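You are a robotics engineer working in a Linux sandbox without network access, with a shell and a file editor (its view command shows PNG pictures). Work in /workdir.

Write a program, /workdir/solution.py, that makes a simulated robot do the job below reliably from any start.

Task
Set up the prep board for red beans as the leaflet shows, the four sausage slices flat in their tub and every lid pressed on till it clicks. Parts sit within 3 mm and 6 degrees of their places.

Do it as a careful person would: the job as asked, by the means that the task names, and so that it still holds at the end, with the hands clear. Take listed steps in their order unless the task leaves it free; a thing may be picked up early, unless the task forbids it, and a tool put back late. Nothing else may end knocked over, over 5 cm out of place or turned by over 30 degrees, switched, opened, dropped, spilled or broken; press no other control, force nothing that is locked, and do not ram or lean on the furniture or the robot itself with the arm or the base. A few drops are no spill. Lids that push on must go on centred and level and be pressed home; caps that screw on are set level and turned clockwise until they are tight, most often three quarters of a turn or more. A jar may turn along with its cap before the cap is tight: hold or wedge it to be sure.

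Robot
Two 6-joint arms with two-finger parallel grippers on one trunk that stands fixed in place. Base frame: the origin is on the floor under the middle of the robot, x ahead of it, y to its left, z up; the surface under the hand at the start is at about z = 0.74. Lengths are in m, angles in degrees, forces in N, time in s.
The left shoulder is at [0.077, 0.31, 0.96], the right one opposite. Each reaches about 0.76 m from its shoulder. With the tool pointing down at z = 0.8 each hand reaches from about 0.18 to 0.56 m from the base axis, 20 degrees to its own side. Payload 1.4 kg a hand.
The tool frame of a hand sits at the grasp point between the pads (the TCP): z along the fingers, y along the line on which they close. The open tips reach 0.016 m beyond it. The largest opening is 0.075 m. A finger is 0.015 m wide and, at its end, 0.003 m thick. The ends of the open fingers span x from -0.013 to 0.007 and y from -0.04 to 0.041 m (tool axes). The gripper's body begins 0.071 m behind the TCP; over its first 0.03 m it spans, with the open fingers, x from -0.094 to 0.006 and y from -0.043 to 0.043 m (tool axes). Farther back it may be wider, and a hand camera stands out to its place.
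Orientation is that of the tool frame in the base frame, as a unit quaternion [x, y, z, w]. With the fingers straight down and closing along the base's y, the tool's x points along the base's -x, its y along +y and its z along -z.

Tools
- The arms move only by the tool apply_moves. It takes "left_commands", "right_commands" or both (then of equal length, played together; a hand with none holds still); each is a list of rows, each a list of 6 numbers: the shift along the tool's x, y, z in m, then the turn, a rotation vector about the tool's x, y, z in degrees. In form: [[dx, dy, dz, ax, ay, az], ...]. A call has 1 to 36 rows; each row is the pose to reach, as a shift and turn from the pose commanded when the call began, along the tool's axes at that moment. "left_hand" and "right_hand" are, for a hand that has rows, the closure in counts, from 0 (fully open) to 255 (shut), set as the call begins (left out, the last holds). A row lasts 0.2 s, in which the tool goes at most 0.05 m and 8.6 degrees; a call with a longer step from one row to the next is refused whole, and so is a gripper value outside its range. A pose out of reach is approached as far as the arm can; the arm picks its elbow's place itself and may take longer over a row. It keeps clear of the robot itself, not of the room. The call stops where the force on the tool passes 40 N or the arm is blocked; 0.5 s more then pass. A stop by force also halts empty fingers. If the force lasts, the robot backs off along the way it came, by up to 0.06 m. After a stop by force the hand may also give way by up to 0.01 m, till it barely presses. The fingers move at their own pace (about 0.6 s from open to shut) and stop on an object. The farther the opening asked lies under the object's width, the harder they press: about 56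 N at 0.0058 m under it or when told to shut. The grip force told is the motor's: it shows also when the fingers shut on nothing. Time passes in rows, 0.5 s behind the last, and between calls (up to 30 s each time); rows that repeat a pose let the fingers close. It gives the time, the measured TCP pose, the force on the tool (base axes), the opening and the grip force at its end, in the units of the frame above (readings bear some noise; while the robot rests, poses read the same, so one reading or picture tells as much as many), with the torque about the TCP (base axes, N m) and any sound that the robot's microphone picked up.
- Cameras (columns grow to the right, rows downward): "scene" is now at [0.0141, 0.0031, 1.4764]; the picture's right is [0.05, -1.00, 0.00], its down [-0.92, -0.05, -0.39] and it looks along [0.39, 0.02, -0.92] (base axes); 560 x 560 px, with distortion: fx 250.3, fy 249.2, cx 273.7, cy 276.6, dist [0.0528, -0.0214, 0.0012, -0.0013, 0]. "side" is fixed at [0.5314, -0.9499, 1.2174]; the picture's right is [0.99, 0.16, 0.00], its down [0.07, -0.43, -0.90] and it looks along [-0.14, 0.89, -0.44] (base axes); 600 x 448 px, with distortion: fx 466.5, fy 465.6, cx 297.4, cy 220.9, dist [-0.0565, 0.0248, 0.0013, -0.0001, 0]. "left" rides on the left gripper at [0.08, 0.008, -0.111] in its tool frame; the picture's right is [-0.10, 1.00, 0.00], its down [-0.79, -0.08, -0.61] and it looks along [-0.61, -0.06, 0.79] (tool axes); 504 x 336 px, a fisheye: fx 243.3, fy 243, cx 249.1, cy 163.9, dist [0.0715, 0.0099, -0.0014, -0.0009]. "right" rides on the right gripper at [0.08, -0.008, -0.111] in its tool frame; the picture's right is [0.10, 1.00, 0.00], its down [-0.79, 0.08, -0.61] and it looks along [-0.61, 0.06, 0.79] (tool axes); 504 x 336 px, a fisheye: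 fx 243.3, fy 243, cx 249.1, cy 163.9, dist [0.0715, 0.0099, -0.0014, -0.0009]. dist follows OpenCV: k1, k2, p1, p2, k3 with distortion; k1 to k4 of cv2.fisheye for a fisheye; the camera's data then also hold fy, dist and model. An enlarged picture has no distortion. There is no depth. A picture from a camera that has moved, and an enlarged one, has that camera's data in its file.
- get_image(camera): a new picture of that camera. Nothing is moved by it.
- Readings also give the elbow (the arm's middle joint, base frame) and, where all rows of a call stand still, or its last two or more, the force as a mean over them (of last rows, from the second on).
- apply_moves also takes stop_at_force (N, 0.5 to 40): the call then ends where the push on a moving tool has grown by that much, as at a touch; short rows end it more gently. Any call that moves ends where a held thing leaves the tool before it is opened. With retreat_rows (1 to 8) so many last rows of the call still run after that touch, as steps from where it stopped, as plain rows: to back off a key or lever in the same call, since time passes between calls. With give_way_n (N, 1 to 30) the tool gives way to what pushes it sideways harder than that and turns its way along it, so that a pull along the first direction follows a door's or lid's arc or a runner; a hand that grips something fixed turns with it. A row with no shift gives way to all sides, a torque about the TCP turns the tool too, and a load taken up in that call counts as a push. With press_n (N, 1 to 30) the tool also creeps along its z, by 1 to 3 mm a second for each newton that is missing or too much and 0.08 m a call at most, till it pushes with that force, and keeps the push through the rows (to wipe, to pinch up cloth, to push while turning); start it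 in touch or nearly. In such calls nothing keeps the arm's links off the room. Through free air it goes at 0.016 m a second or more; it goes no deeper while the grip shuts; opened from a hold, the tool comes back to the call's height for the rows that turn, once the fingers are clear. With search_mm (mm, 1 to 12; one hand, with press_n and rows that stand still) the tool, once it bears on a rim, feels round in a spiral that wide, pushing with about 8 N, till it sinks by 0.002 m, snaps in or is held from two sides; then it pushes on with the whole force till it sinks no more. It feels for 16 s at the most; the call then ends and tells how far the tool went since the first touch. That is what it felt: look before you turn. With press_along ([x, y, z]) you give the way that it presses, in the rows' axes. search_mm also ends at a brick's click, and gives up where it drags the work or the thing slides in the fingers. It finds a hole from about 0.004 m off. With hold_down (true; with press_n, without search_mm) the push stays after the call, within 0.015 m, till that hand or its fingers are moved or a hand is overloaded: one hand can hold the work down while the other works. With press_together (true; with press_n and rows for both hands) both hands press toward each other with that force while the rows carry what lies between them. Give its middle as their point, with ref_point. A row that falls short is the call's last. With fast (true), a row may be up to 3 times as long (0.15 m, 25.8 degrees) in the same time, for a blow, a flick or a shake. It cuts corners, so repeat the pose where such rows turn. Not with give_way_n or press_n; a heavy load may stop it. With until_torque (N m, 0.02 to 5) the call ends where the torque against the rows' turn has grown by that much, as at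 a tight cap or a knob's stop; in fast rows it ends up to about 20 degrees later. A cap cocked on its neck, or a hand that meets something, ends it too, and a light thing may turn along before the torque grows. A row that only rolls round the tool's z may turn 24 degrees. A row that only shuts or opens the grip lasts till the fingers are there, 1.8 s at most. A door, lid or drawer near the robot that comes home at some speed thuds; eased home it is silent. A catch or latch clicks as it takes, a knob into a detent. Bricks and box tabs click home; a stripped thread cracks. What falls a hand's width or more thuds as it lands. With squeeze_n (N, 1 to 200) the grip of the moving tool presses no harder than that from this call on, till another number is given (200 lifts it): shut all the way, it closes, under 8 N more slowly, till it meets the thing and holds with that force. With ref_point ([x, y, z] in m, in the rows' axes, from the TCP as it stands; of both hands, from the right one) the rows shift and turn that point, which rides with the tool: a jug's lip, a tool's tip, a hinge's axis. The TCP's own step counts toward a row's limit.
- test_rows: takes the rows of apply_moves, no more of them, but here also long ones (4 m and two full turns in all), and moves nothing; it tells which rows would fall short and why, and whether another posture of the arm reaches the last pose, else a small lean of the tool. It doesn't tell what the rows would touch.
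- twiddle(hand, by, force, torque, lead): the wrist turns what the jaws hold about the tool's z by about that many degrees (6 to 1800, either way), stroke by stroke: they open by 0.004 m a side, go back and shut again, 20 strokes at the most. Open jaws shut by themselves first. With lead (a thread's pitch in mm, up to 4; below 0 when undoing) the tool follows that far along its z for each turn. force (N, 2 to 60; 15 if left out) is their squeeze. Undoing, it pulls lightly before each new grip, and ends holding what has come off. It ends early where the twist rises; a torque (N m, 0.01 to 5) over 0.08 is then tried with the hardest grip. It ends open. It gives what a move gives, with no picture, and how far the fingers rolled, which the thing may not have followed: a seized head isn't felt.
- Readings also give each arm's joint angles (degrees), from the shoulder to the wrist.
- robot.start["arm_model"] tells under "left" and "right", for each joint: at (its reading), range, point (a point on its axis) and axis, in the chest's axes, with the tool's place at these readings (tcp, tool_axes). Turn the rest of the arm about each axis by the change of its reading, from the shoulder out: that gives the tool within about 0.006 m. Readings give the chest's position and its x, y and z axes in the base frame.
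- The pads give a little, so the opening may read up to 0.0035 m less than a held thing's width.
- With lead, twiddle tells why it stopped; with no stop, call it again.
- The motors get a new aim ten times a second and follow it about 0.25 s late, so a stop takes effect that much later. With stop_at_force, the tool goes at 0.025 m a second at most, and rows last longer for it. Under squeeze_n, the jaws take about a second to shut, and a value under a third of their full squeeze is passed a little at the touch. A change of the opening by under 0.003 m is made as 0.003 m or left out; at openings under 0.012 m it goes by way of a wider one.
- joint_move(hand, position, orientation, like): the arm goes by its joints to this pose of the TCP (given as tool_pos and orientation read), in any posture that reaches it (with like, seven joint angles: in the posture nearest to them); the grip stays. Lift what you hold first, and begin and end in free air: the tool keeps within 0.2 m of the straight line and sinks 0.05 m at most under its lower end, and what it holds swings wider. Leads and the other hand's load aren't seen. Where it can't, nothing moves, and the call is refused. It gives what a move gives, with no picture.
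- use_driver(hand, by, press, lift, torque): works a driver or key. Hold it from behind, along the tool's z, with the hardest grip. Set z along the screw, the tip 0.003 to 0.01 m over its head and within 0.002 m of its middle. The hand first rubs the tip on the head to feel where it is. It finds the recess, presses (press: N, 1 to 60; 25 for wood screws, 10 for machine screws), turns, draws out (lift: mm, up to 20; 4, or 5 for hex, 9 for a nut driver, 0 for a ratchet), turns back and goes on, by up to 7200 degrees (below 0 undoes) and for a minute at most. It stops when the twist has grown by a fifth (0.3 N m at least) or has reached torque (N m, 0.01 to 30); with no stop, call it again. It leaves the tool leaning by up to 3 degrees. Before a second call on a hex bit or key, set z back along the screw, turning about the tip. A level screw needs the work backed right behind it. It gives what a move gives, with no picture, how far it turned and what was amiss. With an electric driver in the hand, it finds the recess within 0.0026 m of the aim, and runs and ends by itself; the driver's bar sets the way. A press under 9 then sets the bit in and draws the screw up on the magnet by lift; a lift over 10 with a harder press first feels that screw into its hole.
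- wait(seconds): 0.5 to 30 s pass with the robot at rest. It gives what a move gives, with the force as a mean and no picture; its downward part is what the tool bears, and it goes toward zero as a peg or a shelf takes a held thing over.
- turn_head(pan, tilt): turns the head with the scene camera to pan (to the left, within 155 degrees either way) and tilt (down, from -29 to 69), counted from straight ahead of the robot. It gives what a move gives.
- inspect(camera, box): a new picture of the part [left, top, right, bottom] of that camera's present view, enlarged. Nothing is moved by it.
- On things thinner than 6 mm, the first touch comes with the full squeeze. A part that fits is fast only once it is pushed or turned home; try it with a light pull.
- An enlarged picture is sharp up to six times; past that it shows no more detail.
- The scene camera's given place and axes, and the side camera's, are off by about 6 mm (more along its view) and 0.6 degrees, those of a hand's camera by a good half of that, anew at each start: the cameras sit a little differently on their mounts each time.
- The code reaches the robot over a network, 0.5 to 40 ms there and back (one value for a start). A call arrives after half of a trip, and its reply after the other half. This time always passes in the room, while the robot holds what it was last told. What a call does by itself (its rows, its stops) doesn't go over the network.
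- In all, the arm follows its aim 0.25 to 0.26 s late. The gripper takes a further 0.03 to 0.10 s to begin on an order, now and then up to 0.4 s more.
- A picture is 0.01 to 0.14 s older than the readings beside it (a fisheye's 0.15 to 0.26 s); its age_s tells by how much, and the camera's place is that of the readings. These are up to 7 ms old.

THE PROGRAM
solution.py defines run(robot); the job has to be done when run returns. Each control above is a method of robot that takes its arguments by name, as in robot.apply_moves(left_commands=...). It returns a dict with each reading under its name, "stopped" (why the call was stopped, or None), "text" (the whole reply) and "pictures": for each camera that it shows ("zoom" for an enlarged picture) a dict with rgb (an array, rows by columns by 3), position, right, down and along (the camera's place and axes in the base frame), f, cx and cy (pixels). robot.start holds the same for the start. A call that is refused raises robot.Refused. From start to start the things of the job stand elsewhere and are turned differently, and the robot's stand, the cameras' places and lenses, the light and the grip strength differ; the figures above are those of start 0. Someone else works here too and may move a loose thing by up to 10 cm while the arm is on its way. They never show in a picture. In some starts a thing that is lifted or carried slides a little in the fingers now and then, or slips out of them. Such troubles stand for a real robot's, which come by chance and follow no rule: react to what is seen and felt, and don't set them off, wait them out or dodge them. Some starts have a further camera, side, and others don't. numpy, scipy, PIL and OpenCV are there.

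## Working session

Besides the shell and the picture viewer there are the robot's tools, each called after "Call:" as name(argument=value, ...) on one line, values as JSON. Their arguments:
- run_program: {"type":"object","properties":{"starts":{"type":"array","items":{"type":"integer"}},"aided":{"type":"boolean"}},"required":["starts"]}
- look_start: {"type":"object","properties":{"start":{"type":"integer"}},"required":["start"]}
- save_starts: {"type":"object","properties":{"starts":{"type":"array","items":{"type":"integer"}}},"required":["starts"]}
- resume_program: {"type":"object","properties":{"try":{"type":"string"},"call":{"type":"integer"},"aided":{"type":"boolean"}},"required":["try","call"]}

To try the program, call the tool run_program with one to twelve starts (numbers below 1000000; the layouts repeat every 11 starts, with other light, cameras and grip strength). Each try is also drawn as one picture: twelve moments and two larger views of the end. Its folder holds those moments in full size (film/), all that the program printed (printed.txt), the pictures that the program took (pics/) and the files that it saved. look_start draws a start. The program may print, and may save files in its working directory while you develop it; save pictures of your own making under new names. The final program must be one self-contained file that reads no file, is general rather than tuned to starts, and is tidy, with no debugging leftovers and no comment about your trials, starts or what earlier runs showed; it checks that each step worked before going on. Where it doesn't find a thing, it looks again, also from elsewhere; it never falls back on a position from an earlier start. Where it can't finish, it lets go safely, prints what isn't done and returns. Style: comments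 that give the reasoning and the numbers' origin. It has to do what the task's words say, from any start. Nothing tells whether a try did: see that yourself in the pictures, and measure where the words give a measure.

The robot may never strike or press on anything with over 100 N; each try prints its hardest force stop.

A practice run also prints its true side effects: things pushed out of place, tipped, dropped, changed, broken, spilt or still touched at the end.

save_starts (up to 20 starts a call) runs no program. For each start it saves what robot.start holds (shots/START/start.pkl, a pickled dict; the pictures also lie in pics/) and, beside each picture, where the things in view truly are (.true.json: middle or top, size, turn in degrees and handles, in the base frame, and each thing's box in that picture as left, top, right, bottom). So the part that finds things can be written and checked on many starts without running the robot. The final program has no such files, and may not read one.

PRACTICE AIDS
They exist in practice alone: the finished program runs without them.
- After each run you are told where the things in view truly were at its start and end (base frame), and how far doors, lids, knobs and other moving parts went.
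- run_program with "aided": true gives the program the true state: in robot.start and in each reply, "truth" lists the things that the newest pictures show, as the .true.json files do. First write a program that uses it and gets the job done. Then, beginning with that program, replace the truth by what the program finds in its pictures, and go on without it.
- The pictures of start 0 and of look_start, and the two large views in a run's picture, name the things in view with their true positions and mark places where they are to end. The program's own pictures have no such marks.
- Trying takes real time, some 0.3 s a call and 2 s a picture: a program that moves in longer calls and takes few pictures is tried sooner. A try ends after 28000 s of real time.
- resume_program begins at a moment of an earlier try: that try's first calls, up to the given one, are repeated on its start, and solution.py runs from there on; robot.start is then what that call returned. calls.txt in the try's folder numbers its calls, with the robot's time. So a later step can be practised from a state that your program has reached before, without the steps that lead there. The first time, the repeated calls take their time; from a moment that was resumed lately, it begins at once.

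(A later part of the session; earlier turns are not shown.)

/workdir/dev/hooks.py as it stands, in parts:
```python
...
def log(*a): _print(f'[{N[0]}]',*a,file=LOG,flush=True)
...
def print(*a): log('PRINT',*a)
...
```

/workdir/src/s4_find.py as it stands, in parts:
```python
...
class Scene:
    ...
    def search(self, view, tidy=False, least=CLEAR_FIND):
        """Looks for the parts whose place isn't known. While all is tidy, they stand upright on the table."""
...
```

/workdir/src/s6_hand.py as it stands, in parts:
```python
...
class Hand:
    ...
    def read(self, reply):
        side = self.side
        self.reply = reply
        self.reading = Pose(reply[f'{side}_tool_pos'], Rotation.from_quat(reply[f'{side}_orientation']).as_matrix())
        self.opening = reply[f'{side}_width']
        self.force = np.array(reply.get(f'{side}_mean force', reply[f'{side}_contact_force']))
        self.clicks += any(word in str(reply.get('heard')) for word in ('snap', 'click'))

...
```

```bash
cd /workdir/runs; for d in 053_*; do echo == $d; grep -hE "OFF|RESULT|PEEK|CENTRED|NO STANCE|PRINT|Traceback|LIMIT" $d/log.txt | sed -E "s/ tub-seat.*//; s/PEEK ([0-9]) \[[^]]*\]/PEEK \1/" | cut -c1-190; done
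```

```text
== 053_start67
[74] PEEK 1 [[0.1, -0.6]] true [[1, 0]]
[74] CENTRED 1 True
[97] PEEK 2 [[0.1, -0.6], [0.1, 1.6]] true [[0, -1], [1, 1]]
[97] CENTRED 2 True
[97] NO STANCE
[97] CENTRED 2 True
[124] PEEK 3 [[0.1, -0.6], [0.1, 1.6], [-0.6, -0.9]] true [[0, -1], [1, 1], [0, -1]]
[124] CENTRED 3 True
[153] PEEK 3 [[-0.3, -1.1], [-0.3, 1.1], [-1.0, -1.3]] true [[0, -1], [-1, 0], [-1, -1]]
[153] RESULT n 3 mode 1 tilt 38 rel -170 want 2.0 got 0.6 0.1 err_fw 1.4
[170] PEEK 3 [[0.9, -0.8], [0.9, 1.4], [0.2, -1.1]] true [[0, -1], [0, 0], [1, -1]]
[170] RESULT n 3 mode 0 tilt 38 rel -74 want 2.0 got 0.7 1.0 err_fw 0.6
[170] CENTRED 3 True
[180] OFF [-3.7, -0.6, 0.0]
[194] PEEK 4 [[0.9, -0.8], [0.9, 1.4], [0.2, -1.1], [-3.8, -1.5]] true [[0, -1], [0, 0], [0, -1], [-3, -2]]
[218] PEEK 4 [[3.4, -1.8], [3.4, 0.4], [2.6, -2.1], [-1.4, -2.5]] true [[0, 0], [0, 1], [1, -1], [-2, -2]]
[218] RESULT n 4 mode 2 tilt 42 rel 32 want 1.4 got 2.4 -1.1 err_fw 1.4
[242] PEEK 4 [[3.9, -2.0], [3.9, 0.3], [3.1, -2.2], [-0.9, -2.6]] true [[0, -1], [1, 0], [2, -2], [0, -3]]
[242] RESULT n 4 mode 0 tilt 42 rel 164 want 1.5 got -0.4 -0.3 err_fw 1.9
[268] PEEK 4 [[5.2, -1.7], [5.5, 0.3], [5.0, -2.2], [1.1, -2.6]] true [[0, -1], [1, 1], [2, -1], [1, -3]]
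[268] RESULT n 4 mode 1 tilt 42 rel 172 want 1.9 got -1.6 -1.2 err_fw 3.6
[268] CENTRED 4 False
== 053_start68
[76] PEEK 1 [[0.4, 0.6]] true [[1, 0]]
[76] CENTRED 1 True
[85] PRINT Trouble: the sausage slice is not where it was.
[115] PEEK 2 [[0.4, 0.6], [-0.2, 1.2]] true [[1, 0], [0, 1]]
[115] CENTRED 2 True
[138] PEEK 2 [[0.6, 0.6], [0.0, 1.2]] true [[1, 0], [1, 1]]
[138] RESULT n 2 mode 0 tilt 29 rel -164 want 2.0 got -0.1 0.2 err_fw 2.1
[163] PEEK 2 [[0.6, 0.3], [0.0, 0.8]] true [[0, 0], [0, 1]]
[163] RESULT n 2 mode 2 tilt 29 rel -126 want 2.0 got 0.3 0.0 err_fw 1.0
[163] CENTRED 2 True
[171] OFF [2.9, 2.5, 0.0]
[186] PEEK 3 [[0.6, 0.3], [0.0, 0.8], [2.8, 2.8]] true [[0, 0], [0, 1], [3, 3]]
[210] PEEK 3 [[0.7, -0.6], [0.1, 0.0], [2.9, 2.0]] true [[0, 0], [-1, 0], [2, 2]]
[210] RESULT n 3 mode 0 tilt 29 rel 179 want 2.3 got 0.6 0.6 err_fw 1.7
[233] PEEK 3 [[0.6, 0.2], [0.0, 0.8], [2.7, 2.7]] true [[1, 0], [0, 0], [3, 3]]
[233] RESULT n 3 mode 0 tilt 29 rel 159 want 1.8 got -0.3 -0.7 err_fw 2.2
[256] PEEK 3 [[0.6, 0.2], [0.0, 0.8], [2.7, 2.7]] true [[0, 0], [-1, 0], [4, 3]]
[256] RESULT n 3 mode 0 tilt 29 rel 178 want 2.2 got 0.0 0.0 err_fw 2.2
[256] CENTRED 3 False
[281] PEEK 3 [[0.9, 0.2], [0.3, 0.8], [3.0, 2.7]] true [[0, -1], [-2, -1], [4, 3]]
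[281] RESULT n 3 mode 0 tilt 29 rel 178 want 2.2 got -0.2 0.2 err_fw 2.4
[303] PEEK 3 [[0.9, -0.6], [0.3, -0.0], [3.0, 2.0]] true [[-1, -1], [-3, -2], [3, 2]]
[303] RESULT n 3 mode 1 tilt 29 rel 173 want 2.4 got 0.5 0.6 err_fw 1.8
[329] PEEK 3 [[1.2, -0.2], [0.6, 0.4], [3.4, 2.4]] true [[-1, -1], [-3, -2], [4, 3]]
[329] RESULT n 3 mode 2 tilt 29 rel 156 want 2.0 got -0.5 -0.2 err_fw 2.3
[355] PEEK 3 [[1.1, 0.3], [0.6, 0.8], [3.3, 2.8]] true [[-1, -2], [-4, -3], [4, 3]]
[355] RESULT n 3 mode 2 tilt 29 rel 161 want 2.4 got -0.2 -0.4 err_fw 2.6
[381] PEEK 3 [[1.4, 0.4], [0.8, 1.0], [3.5, 3.0]] true [[-1, -2], [-4, -3], [4, 3]]
[381] RESULT n 3 mode 2 tilt 29 rel 171 want 2.6 got -0.3 0.1 err_fw 2.9
[406] PEEK 3 [[1.6, 0.0], [1.1, 0.6], [3.8, 2.6]] true [[-2, -2], [-5, -3], [3, 2]]
[406] RESULT n 3 mode 1 tilt 29 rel 169 want 2.9 got 0.1 0.5 err_fw 2.7
[406] CENTRED 3 False
[428] PEEK 4 [[1.6, 0.0], [1.1, 0.6], [3.8, 2.6], [0.7, 1.0]] true [[-2, -2], [-5, -3], [3, 2], [1, 1]]
[449] PEEK 4 [[0.6, -1.0], [0.0, -0.4], [2.7, 1.5], [-0.3, -0.1]] true [[-2, -2], [-4, -3], [3, 2], [0, 0]]
[449] RESULT n 4 mode 1 tilt 10 rel 175 want 2.8 got 1.5 0.3 err_fw 1.4
[470] PEEK 4 [[-0.1, -1.6], [-0.6, -1.0], [2.1, 0.9], [-1.0, -0.7]] true [[-1, -2], [-3, -3], [3, 1], [0, -1]]
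[470] RESULT n 4 mode 1 tilt 10 rel 164 want 1.4 got 0.8 0.3 err_fw 0.5
[470] CENTRED 4 True
== 053_start69
[75] PEEK 1 [[-0.4, 1.1]] true [[-1, 0]]
[75] CENTRED 1 True
[99] PEEK 2 [[-0.4, 1.1], [0.4, -0.7]] true [[0, 1], [1, -1]]
[99] CENTRED 2 True
[124] PEEK 2 [[-0.6, 1.2], [0.1, -0.6]] true [[-1, 0], [0, -2]]
[124] RESULT n 2 mode 2 tilt 29 rel -121 want 2.0 got 0.1 -0.3 err_fw 0.7
[145] PEEK 2 [[0.5, 0.6], [1.2, -1.3]] true [[0, 0], [1, -2]]
[145] RESULT n 2 mode 0 tilt 29 rel 56 want 2.0 got 0.7 -1.1 err_fw 0.2
[145] CENTRED 2 True
[168] PEEK 3 [[0.5, 0.6], [1.2, -1.3], [-0.6, 0.8]] true [[0, 0], [1, -2], [-1, 0]]
[168] CENTRED 3 True
[190] PEEK 3 [[0.7, 0.3], [1.5, -1.6], [-0.4, 0.5]] true [[0, 0], [1, -2], [0, 0]]
[190] RESULT n 3 mode 1 tilt 29 rel 127 want 2.0 got -0.3 -0.2 err_fw 1.5
[209] PEEK 3 [[1.9, -0.4], [2.6, -2.2], [0.7, -0.2]] true [[0, 0], [2, -3], [1, -1]]
[209] RESULT n 3 mode 2 tilt 29 rel -38 want 2.0 got 1.2 0.6 err_fw -0.3
[231] PEEK 3 [[2.5, -0.7], [3.2, -2.6], [1.4, -0.5]] true [[0, 0], [1, -2], [2, 0]]
[231] RESULT n 3 mode 0 tilt 29 rel 164 want 2.1 got -0.7 -0.1 err_fw 2.7
[255] PEEK 3 [[2.7, -0.7], [3.5, -2.6], [1.6, -0.5]] true [[0, 0], [1, -2], [2, 0]]
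[255] RESULT n 3 mode 2 tilt 29 rel 166 want 2.8 got -0.2 -0.1 err_fw 2.9
[277] PEEK 3 [[0.1, 0.4], [0.9, -1.4], [-1.0, 0.6]] true [[-2, 1], [-2, -2], [-1, 0]]
[277] RESULT n 3 mode 1 tilt 29 rel 168 want 3.0 got 2.8 0.4 err_fw 0.1
[277] CENTRED 3 True
[286] OFF [-3.8, -0.1, 0.0]
[301] PEEK 4 [[0.1, 0.4], [0.9, -1.4], [-1.0, 0.6], [-4.6, 0.8]] true [[-2, 1], [-2, -2], [-1, 0], [-4, 0]]
[328] PEEK 4 [[3.7, -1.5], [4.4, -3.3], [2.6, -1.3], [-1.0, -1.2]] true [[-2, 1], [-1, -2], [1, -1], [-1, -1]]
[328] RESULT n 4 mode 2 tilt 29 rel 31 want 1.9 got 3.2 -2.6 err_fw 2.4
[346] PEEK 4 [[3.8, -1.8], [4.3, -3.5], [2.7, -1.6], [-1.0, -1.5]] true [[-2, 1], [-1, -2], [1, -1], [-1, -1]]
[346] RESULT n 4 mode 0 tilt 29 rel 146 want 2.8 got -0.2 0.1 err_fw 2.5
[369] PEEK 4 [[3.3, -1.9], [3.8, -3.6], [2.2, -1.8], [-1.4, -1.6]] true [[-2, 1], [-2, -2], [0, -1], [-1, -2]]
[369] RESULT n 4 mode 1 tilt 29 rel 144 want 3.0 got 0.1 0.5 err_fw 2.0
[369] CENTRED 4 False
== 053_start70
[60] OFF [2.5, 2.9, 0.0]
[77] PEEK 1 [[2.7, 2.3]] true [[3, 3]]
[99] PEEK 1 [[2.7, 1.6]] true [[2, 2]]
[99] RESULT n 1 mode 1 tilt 29 rel -109 want 3.5 got 0.4 0.5 err_fw 1.5
[99] CENTRED 1 False
[122] PEEK 2 [[2.7, 1.6], [2.5, 0.0]] true [[2, 2], [2, 1]]
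[144] PEEK 2 [[-1.3, 2.7], [-1.5, 1.1]] true [[-1, 2], [-2, 1]]
[144] RESULT n 2 mode 1 tilt 34 rel -142 want 2.7 got 3.5 -2.2 err_fw -2.0
[159] PEEK 2 [[-0.4, 2.1], [-0.5, 0.5]] true [[0, 2], [0, 1]]
[159] RESULT n 2 mode 0 tilt 34 rel -33 want 2.4 got 1.1 0.4 err_fw -0.9
[159] CENTRED 2 True
[176] PEEK 2 [[1.4, 0.8], [1.2, -0.8]] true [[1, 1], [1, -1]]
[176] RESULT n 2 mode 1 tilt 34 rel -50 want 1.3 got 1.8 1.3 err_fw 1.3
[195] PEEK 2 [[1.6, 0.6], [1.5, -1.0]] true [[1, 1], [1, -1]]
[195] RESULT n 2 mode 0 tilt 34 rel -161 want 1.3 got -0.2 0.2 err_fw 1.5
[218] PEEK 2 [[2.2, -0.0], [2.0, -1.6]] true [[1, 1], [2, -1]]
[218] RESULT n 2 mode 0 tilt 29 rel -159 want 1.6 got -0.6 0.5 err_fw 2.2
[218] CENTRED 2 True
[246] PEEK 3 [[2.2, -0.0], [2.0, -1.6], [1.5, 0.3]] true [[1, 1], [2, -1], [2, 1]]
[246] CENTRED 3 True
[276] PEEK 3 [[3.3, 0.6], [3.1, -1.0], [2.6, 0.9]] true [[2, 0], [2, -2], [3, 1]]
[276] RESULT n 3 mode 2 tilt 38 rel 129 want 1.9 got -0.8 -0.9 err_fw 2.4
[301] PEEK 3 [[0.0, -1.8], [-0.2, -3.4], [-0.6, -1.5]] true [[-3, -2], [-2, -5], [-1, -1]]
[301] RESULT n 3 mode 1 tilt 38 rel 148 want 2.9 got 3.2 2.5 err_fw -1.6
[321] PEEK 3 [[3.1, 0.2], [2.9, -1.4], [2.4, 0.5]] true [[-2, -2], [0, -3], [3, 1]]
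[321] RESULT n 3 mode 0 tilt 38 rel 51 want 2.5 got 2.5 -2.7 err_fw 2.1
[344] PEEK 3 [[1.8, -0.8], [1.6, -2.4], [1.2, -0.5]] true [[-4, -3], [-2, -5], [1, 0]]
[344] RESULT n 3 mode 1 tilt 38 rel 140 want 2.7 got 1.1 1.2 err_fw 0.5
[362] PEEK 3 [[3.3, -0.0], [3.1, -1.7], [2.6, 0.2]] true [[-4, -3], [-2, -4], [2, 0]]
[362] RESULT n 3 mode 1 tilt 38 rel 104 want 2.0 got -0.5 -1.6 err_fw 2.1
[380] PEEK 3 [[2.7, -0.2], [2.6, -1.9], [2.1, 0.0]] true [[-4, -3], [-3, -5], [2, 0]]
[380] RESULT n 3 mode 1 tilt 38 rel 136 want 2.9 got 0.5 0.3 err_fw 1.6
[380] CENTRED 3 False
[404] PEEK 4 [[2.7, -0.2], [2.6, -1.9], [2.1, 0.0], [0.9, -1.0]] true [[-4, -3], [-3, -5], [2, 0], [1, -1]]
[427] PEEK 4 [[3.7, 0.6], [3.5, -1.0], [3.0, 0.9], [1.9, -0.1]] true [[-4, -3], [-3, -4], [0, 0], [2, 0]]
[427] RESULT n 4 mode 0 tilt 38 rel 123 want 2.2 got -0.5 -1.2 err_fw 2.5
[452] PEEK 4 [[5.2, 1.7], [5.5, 0.3], [5.1, 2.2], [4.0, 1.2]] true [[-4, -2], [-3, -4], [0, 0], [4, 1]]
[452] RESULT n 4 mode 0 tilt 38 rel 148 want 2.9 got -2.1 -1.4 err_fw 5.0
[480] PEEK 4 [[3.9, 1.3], [4.1, -0.1], [3.7, 1.7], [2.7, 0.7]] true [[-5, -2], [-4, -3], [-3, -1], [2, 1]]
[480] RESULT n 4 mode 0 tilt 38 rel 163 want 5.2 got 1.4 0.1 err_fw 3.6
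[480] CENTRED 4 False
== 053_start71
[97] PEEK 1 [[0.3, 0.8]] true [[0, 1]]
[97] CENTRED 1 True
[124] PRINT Trouble: the sausage slice is not where it was.
[157] PEEK 2 [[0.3, 0.8], [2.1, -0.6]] true [[0, 1], [2, -1]]
[157] CENTRED 2 True
[179] PEEK 2 [[-1.0, 1.0], [0.8, -0.3]] true [[-1, 2], [0, 0]]
[179] RESULT n 2 mode 1 tilt 29 rel -147 want 1.2 got 1.3 -0.4 err_fw -0.3
[200] PEEK 2 [[0.5, 0.3], [2.2, -1.0]] true [[0, 1], [2, -1]]
[200] RESULT n 2 mode 1 tilt 29 rel -45 want 2.0 got 1.1 1.2 err_fw 0.2
[222] PEEK 2 [[0.3, 0.5], [2.1, -0.9]] true [[0, 1], [2, -1]]
[222] RESULT n 2 mode 0 tilt 29 rel -165 want 1.4 got 0.2 -0.1 err_fw 1.1
[222] CENTRED 2 True
[267] PEEK 3 [[0.3, 0.5], [2.1, -0.9], [-0.0, -0.2]] true [[0, 1], [2, -1], [0, 0]]
[267] CENTRED 3 True
[290] PEEK 3 [[0.0, 0.6], [1.8, -0.8], [-0.3, -0.1]] true [[-1, 1], [1, -1], [-1, 0]]
[290] RESULT n 3 mode 0 tilt 29 rel 148 want 2.0 got 0.2 0.2 err_fw 1.4
[312] PEEK 3 [[-0.4, 0.6], [1.4, -0.7], [-0.7, -0.0]] true [[-1, 1], [1, 0], [-1, 0]]
[312] RESULT n 3 mode 1 tilt 29 rel -123 want 2.0 got 0.3 -0.2 err_fw 0.7
[312] CENTRED 3 True
[343] OFF [-0.6, 3.8, 0.0]
[359] PEEK 4 [[-0.4, 0.6], [1.4, -0.7], [-0.7, -0.0], [-0.9, 5.0]] true [[-1, 1], [1, 0], [-1, 0], [-1, 5]]
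[383] PEEK 4 [[-1.2, -1.1], [0.6, -2.5], [-1.5, -1.8], [-1.7, 3.2]] true [[-1, 1], [1, -2], [-1, -2], [-2, 3]]
[383] RESULT n 4 mode 1 tilt 10 rel -66 want 2.1 got 1.8 -0.6 err_fw -0.6
[407] PEEK 4 [[-1.1, -1.2], [0.7, -2.6], [-1.4, -1.9], [-1.6, 3.1]] true [[-1, 0], [1, -2], [-1, -2], [-2, 3]]
[407] RESULT n 4 mode 2 tilt 10 rel -5 want 0.6 got 0.1 -0.1 err_fw -0.5
[407] CENTRED 4 False
== 053_start73
[75] PEEK 1 [[0.0, -1.3]] true [[0, -1]]
[75] CENTRED 1 True
[83] OFF [1.4, -3.5, 0.0]
[99] PEEK 2 [[0.0, -1.3], [-0.3, -3.9]] true [[0, -1], [-1, -4]]
[118] PEEK 2 [[1.3, -0.1], [1.0, -2.7]] true [[0, 0], [0, -2]]
[118] RESULT n 2 mode 2 tilt 29 rel 37 want 2.6 got 1.3 -1.2 err_fw -0.3
[137] PEEK 2 [[1.8, 0.6], [1.5, -2.0]] true [[1, 1], [1, -2]]
[137] RESULT n 2 mode 2 tilt 29 rel 80 want 1.8 got 0.2 -0.8 err_fw 0.5
[137] CENTRED 2 True
[154] PEEK 2 [[2.3, 1.1], [2.0, -1.4]] true [[1, 1], [1, -1]]
[154] RESULT n 2 mode 1 tilt 29 rel 107 want 1.8 got -0.2 -0.7 err_fw 1.3
[181] PEEK 2 [[2.5, 1.6], [2.2, -1.0]] true [[2, 2], [2, 0]]
[181] RESULT n 2 mode 2 tilt 29 rel 126 want 2.2 got -0.2 -0.4 err_fw 1.8
[206] PEEK 2 [[2.3, 2.2], [2.0, -0.4]] true [[2, 2], [2, 0]]
[206] RESULT n 2 mode 2 tilt 29 rel 137 want 2.4 got 0.2 -0.6 err_fw 2.1
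[229] PEEK 2 [[2.0, 2.3], [1.7, -0.2]] true [[1, 1], [2, 0]]
[229] RESULT n 2 mode 0 tilt 29 rel 152 want 2.3 got 0.2 -0.3 err_fw 2.0
[252] PEEK 2 [[1.4, 1.7], [1.1, -0.9]] true [[1, 2], [1, 0]]
[252] RESULT n 2 mode 1 tilt 29 rel 159 want 2.2 got 0.8 0.2 err_fw 1.1
[252] CENTRED 2 True
[274] PEEK 3 [[1.4, 1.7], [1.1, -0.9], [0.5, -0.5]] true [[1, 2], [1, 0], [0, 0]]
[274] CENTRED 3 True
[298] PEEK 3 [[2.0, 2.3], [1.7, -0.2], [1.0, 0.1]] true [[1, 1], [1, 0], [1, 1]]
[298] RESULT n 3 mode 2 tilt 29 rel 148 want 1.3 got -0.7 -0.4 err_fw 2.0
[325] PEEK 3 [[2.1, 2.7], [1.8, 0.1], [1.2, 0.5]] true [[0, 1], [0, -1], [1, 1]]
[325] RESULT n 3 mode 2 tilt 29 rel 160 want 2.1 got -0.3 -0.2 err_fw 2.3
[351] PEEK 3 [[2.7, 3.0], [2.4, 0.5], [1.7, 0.8]] true [[0, 1], [0, -1], [1, 1]]
[351] RESULT n 3 mode 0 tilt 29 rel 165 want 2.4 got -0.6 -0.0 err_fw 3.0
[381] PEEK 3 [[2.4, 2.8], [2.1, 0.3], [1.4, 0.6]] true [[0, 1], [-1, -1], [1, 1]]
[381] RESULT n 3 mode 2 tilt 29 rel 165 want 3.1 got 0.4 0.0 err_fw 2.6
[405] PEEK 3 [[1.2, 2.0], [0.9, -0.6], [0.3, -0.2]] true [[-1, 1], [-3, -2], [0, 0]]
[405] RESULT n 3 mode 1 tilt 29 rel 165 want 2.7 got 1.4 0.0 err_fw 1.2
[405] CENTRED 3 True
[428] PEEK 4 [[1.2, 2.0], [0.9, -0.6], [0.3, -0.2], [0.1, -0.1]] true [[-1, 1], [-3, -2], [0, 0], [0, 1]]
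[428] CENTRED 4 True
```

```bash
cd /workdir/dev; cat > h8.py <<'E'
import glob,re,numpy as np,sys
R=[]
for d in sorted(glob.glob('/workdir/runs/'+sys.argv[1])):
    L=open(d+'/log.txt').read().split('\n'); off=np.zeros(2); drop=None
    for i,l in enumerate(L):
        if 'FILL_IN' in l: off=np.zeros(2); tilt=re.search(r'tilt (-?\d+)',l)[1]; isoff='OFF' in L[i-1]; off=np.array(eval(L[i-1].split('OFF')[1])[:2]) if isoff else off
        if 'DROPPED' in l: drop=np.array(eval(l.split('at')[1])); j=i
        if 'PEEK' in l and drop is not None:
            m=re.search(r'PEEK (\d) \[.*?\] (\[.*?\]\]|\[\]) true (.*) tub-seat (\[.*?\])',l); st=eval(m[2])
            if st:
                land=np.array(st[-1]); R.append((drop[:2]-off,land-drop[:2],land-off))
                print(d[-11:],m[1],'tilt',tilt,'off' if isoff else '   ','hand',(drop[:2]-off).round(1),'z',drop[2],'land-hand',(land-drop[:2]).round(1),'tub-seat',m[4])
            drop=None
R=np.array(R); print(len(R),np.sqrt((R**2).sum(2).mean(0)))
E
python h8.py '053*'; grep -n -B14 "DROPPED" ../runs/053_start71/log.txt | sed -n 16,32p | cut -c1-210
```

```text
053_start67 1 tilt 38     hand [ 1.4 -0.8] z -0.1 land-hand [-1.3  0.2] tub-seat [-0.5, 0.1]
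053_start67 2 tilt 46     hand [ 0.8 -0.1] z 1.9 land-hand [-0.7  1.7] tub-seat [-0.5, 0.2]
053_start67 3 tilt 42     hand [1.1 0.7] z 0.3 land-hand [-1.7 -1.6] tub-seat [-0.5, 0.4]
053_start67 4 tilt 42 off hand [ 0.7 -0.4] z 1.8 land-hand [-0.8 -0.5] tub-seat [-0.4, 0.2]
053_start68 1 tilt 10     hand [ 0.4 -0.2] z 2.2 land-hand [0.  0.8] tub-seat [0.6, 0.4]
053_start68 2 tilt 29     hand [0.7 0.2] z 0.3 land-hand [-0.9  1. ] tub-seat [0.6, 0.4]
053_start68 3 tilt 0 off hand [0.2 0.3] z 1.8 land-hand [-0.3  0. ] tub-seat [-0.2, -0.4]
053_start68 4 tilt 38     hand [0.7 0.2] z -0.9 land-hand [0.  0.8] tub-seat [-0.2, -0.4]
053_start69 1 tilt 38     hand [0.9 0.5] z -1.4 land-hand [-1.3  0.6] tub-seat [-0.5, -0.6]
053_start69 2 tilt 38     hand [ 1.2 -0.2] z 0.5 land-hand [-0.8 -0.5] tub-seat [-0.6, -0.6]
053_start69 3 tilt 46     hand [-0.1 -0.3] z 0.7 land-hand [-0.5  1.1] tub-seat [0.1, -0.9]
053_start69 4 tilt 38 off hand [-0.3  0.1] z -0.8 land-hand [-0.5  0.8] tub-seat [-0.7, -0.5]
053_start70 1 tilt 38 off hand [-0.5 -0.6] z 2.7 land-hand [0.7 0. ] tub-seat [0.4, 0.1]
053_start70 2 tilt 34     hand [ 2.6 -0.2] z 3.5 land-hand [-0.1  0.2] tub-seat [-0.4, 0.0]
053_start70 3 tilt 38     hand [1.3 0.3] z -2.7 land-hand [0.2 0. ] tub-seat [0.2, -0.1]
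053_start70 4 tilt 38     hand [ 0.7 -0.6] z -0.7 land-hand [ 0.2 -0.4] tub-seat [-0.4, -0.2]
053_start71 1 tilt 10     hand [-0.1  0. ] z 0.3 land-hand [0.4 0.8] tub-seat [-0.6, -0.4]
053_start71 2 tilt 18     hand [ 1.7 -0.5] z 0.7 land-hand [ 0.4 -0.1] tub-seat [-0.6, -0.4]
053_start71 3 tilt 24     hand [0.4 0.6] z 0.9 land-hand [-0.4 -0.8] tub-seat [-0.5, -0.5]
053_start71 4 tilt 10 off hand [0.4 0.4] z 0.7 land-hand [-0.7  0.8] tub-seat [-0.7, -0.4]
053_start73 1 tilt 18     hand [ 0.3 -0.3] z -1.1 land-hand [-0.3 -1. ] tub-seat [-0.3, 0.2]
053_start73 2 tilt 0 off hand [0.4 0.3] z -0.1 land-hand [-2.1 -0.7] tub-seat [-0.5, 0.3]
053_start73 3 tilt 0     hand [-0.3  0.8] z 1.3 land-hand [ 0.8 -1.3] tub-seat [-0.6, 0.0]
053_start73 4 tilt 0     hand [-0.7 -0.2] z -1.4 land-hand [0.8 0.1] tub-seat [-0.4, 0.0]
24 [1.02976535 1.1649392  1.22678441]
--
218-[143]   l send n=7 t=313.6 {'pace': 0.035, 'lag': 0.022, 'rest': 5} op=None z=0.8539 err=[0.9, -0.6, 1.1, -0.1, 0.1, 0.5] F=[-1.9, 0.6, -0.4] w=0.0371 g=1.7 
219-[144]   view (0.9, 806) corr [0.6, 1.6, 0.1, 0.1, -0.1, -0.0] {}
220-[144]   held sausage slice 0.79  change [0.1, -0.1, 0.3, -0.1, -0.1, 0.0] lean 0.2 foot [0.5209 0.1249 0.8329] | est-true [0.6, 0.4, -0.1] tilt 0
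221-[145]   l send n=1 t=315.4 {'pace': 0.01, 'lag': 0.022, 'rest': 3} op=None z=0.8404 err=[-0.5, 1.0, 0.1, 0.1, 0.2, 0.5] F=[0.4, -0.3, 0.6] w=0.0371 g=2.0 
222-[146]   view (0.85, 287) corr [0.6, 0.6, -0.1, 0.0, 0.1, 0.0] {}
223-[146]   held sausage slice 0.91  change [-0.1, -0.0, -0.3, -0.1, 0.1, 0.0] lean 0.5 foot [0.5191 0.1255 0.8193] | est-true [-0.5, -0.3, 0.3] tilt 0
224-[147]   l send n=1 t=317.3 {'pace': 0.003, 'lag': 0.022} op=None z=0.8343 err=[0.2, 0.9, 0.4, -0.1, 0.3, 0.4] F=[-0.2, 0.2, 0.7] w=0.0371 g=1.7 
225-[148]   l send n=1 t=318.4 {'pace': 0.003, 'lag': 0.022} op=None z=0.8341 err=[0.1, 0.9, 0.2, -0.1, 0.3, 0.4] F=[-0.5, -0.3, 0.5] w=0.0371 g=1.7 
226-[149]   l send n=1 t=319.6 {'pace': 0.003, 'lag': 0.022} op=None z=0.8326 err=[0.0, 1.0, -1.3, -0.1, 0.4, 0.4] F=[-2.5, 0.6, 0.3] w=0.0371 g=2.4 
227-[150]   l send n=1 t=320.7 {'pace': 0.003, 'lag': 0.022} op=None z=0.8336 err=[1.9, 0.4, -0.2, -0.2, 0.2, 0.3] F=[-2.3, 0.7, -0.6] w=0.0371 g=1.8 
228-[151]   l send n=1 t=321.8 {'pace': 0.003, 'lag': 0.022} op=None z=0.8332 err=[1.0, -0.5, -0.7, -0.1, 0.3, 0.2] F=[-0.8, 0.5, 0.2] w=0.0371 g=2.4 
229-[152]   l send n=1 t=323.2 {'pace': 0.003, 'lag': 0.022} op=None z=0.8296 err=[1.2, -0.1, -0.3, -0.1, 0.4, 0.4] F=[-2.1, 0.7, -0.0] w=0.0371 g=2.0 
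230-[153]    TRUE new place thick sausage slice [0.525, 0.126, 0.771] tilt 0 nearest old [0.523, 0.128, 0.758]
231-[153]   l send n=0 t=324.7 {'rest': 4} op=0.0466 z=0.8296 err=[2.2, -0.5, -0.3, -0.1, 0.4, 0.1] F=[-0.8, 0.3, 0.4] w=0.0461 g=0.0 
232:[153] DROPPED at [1.7, -0.5, 0.7]
--
```

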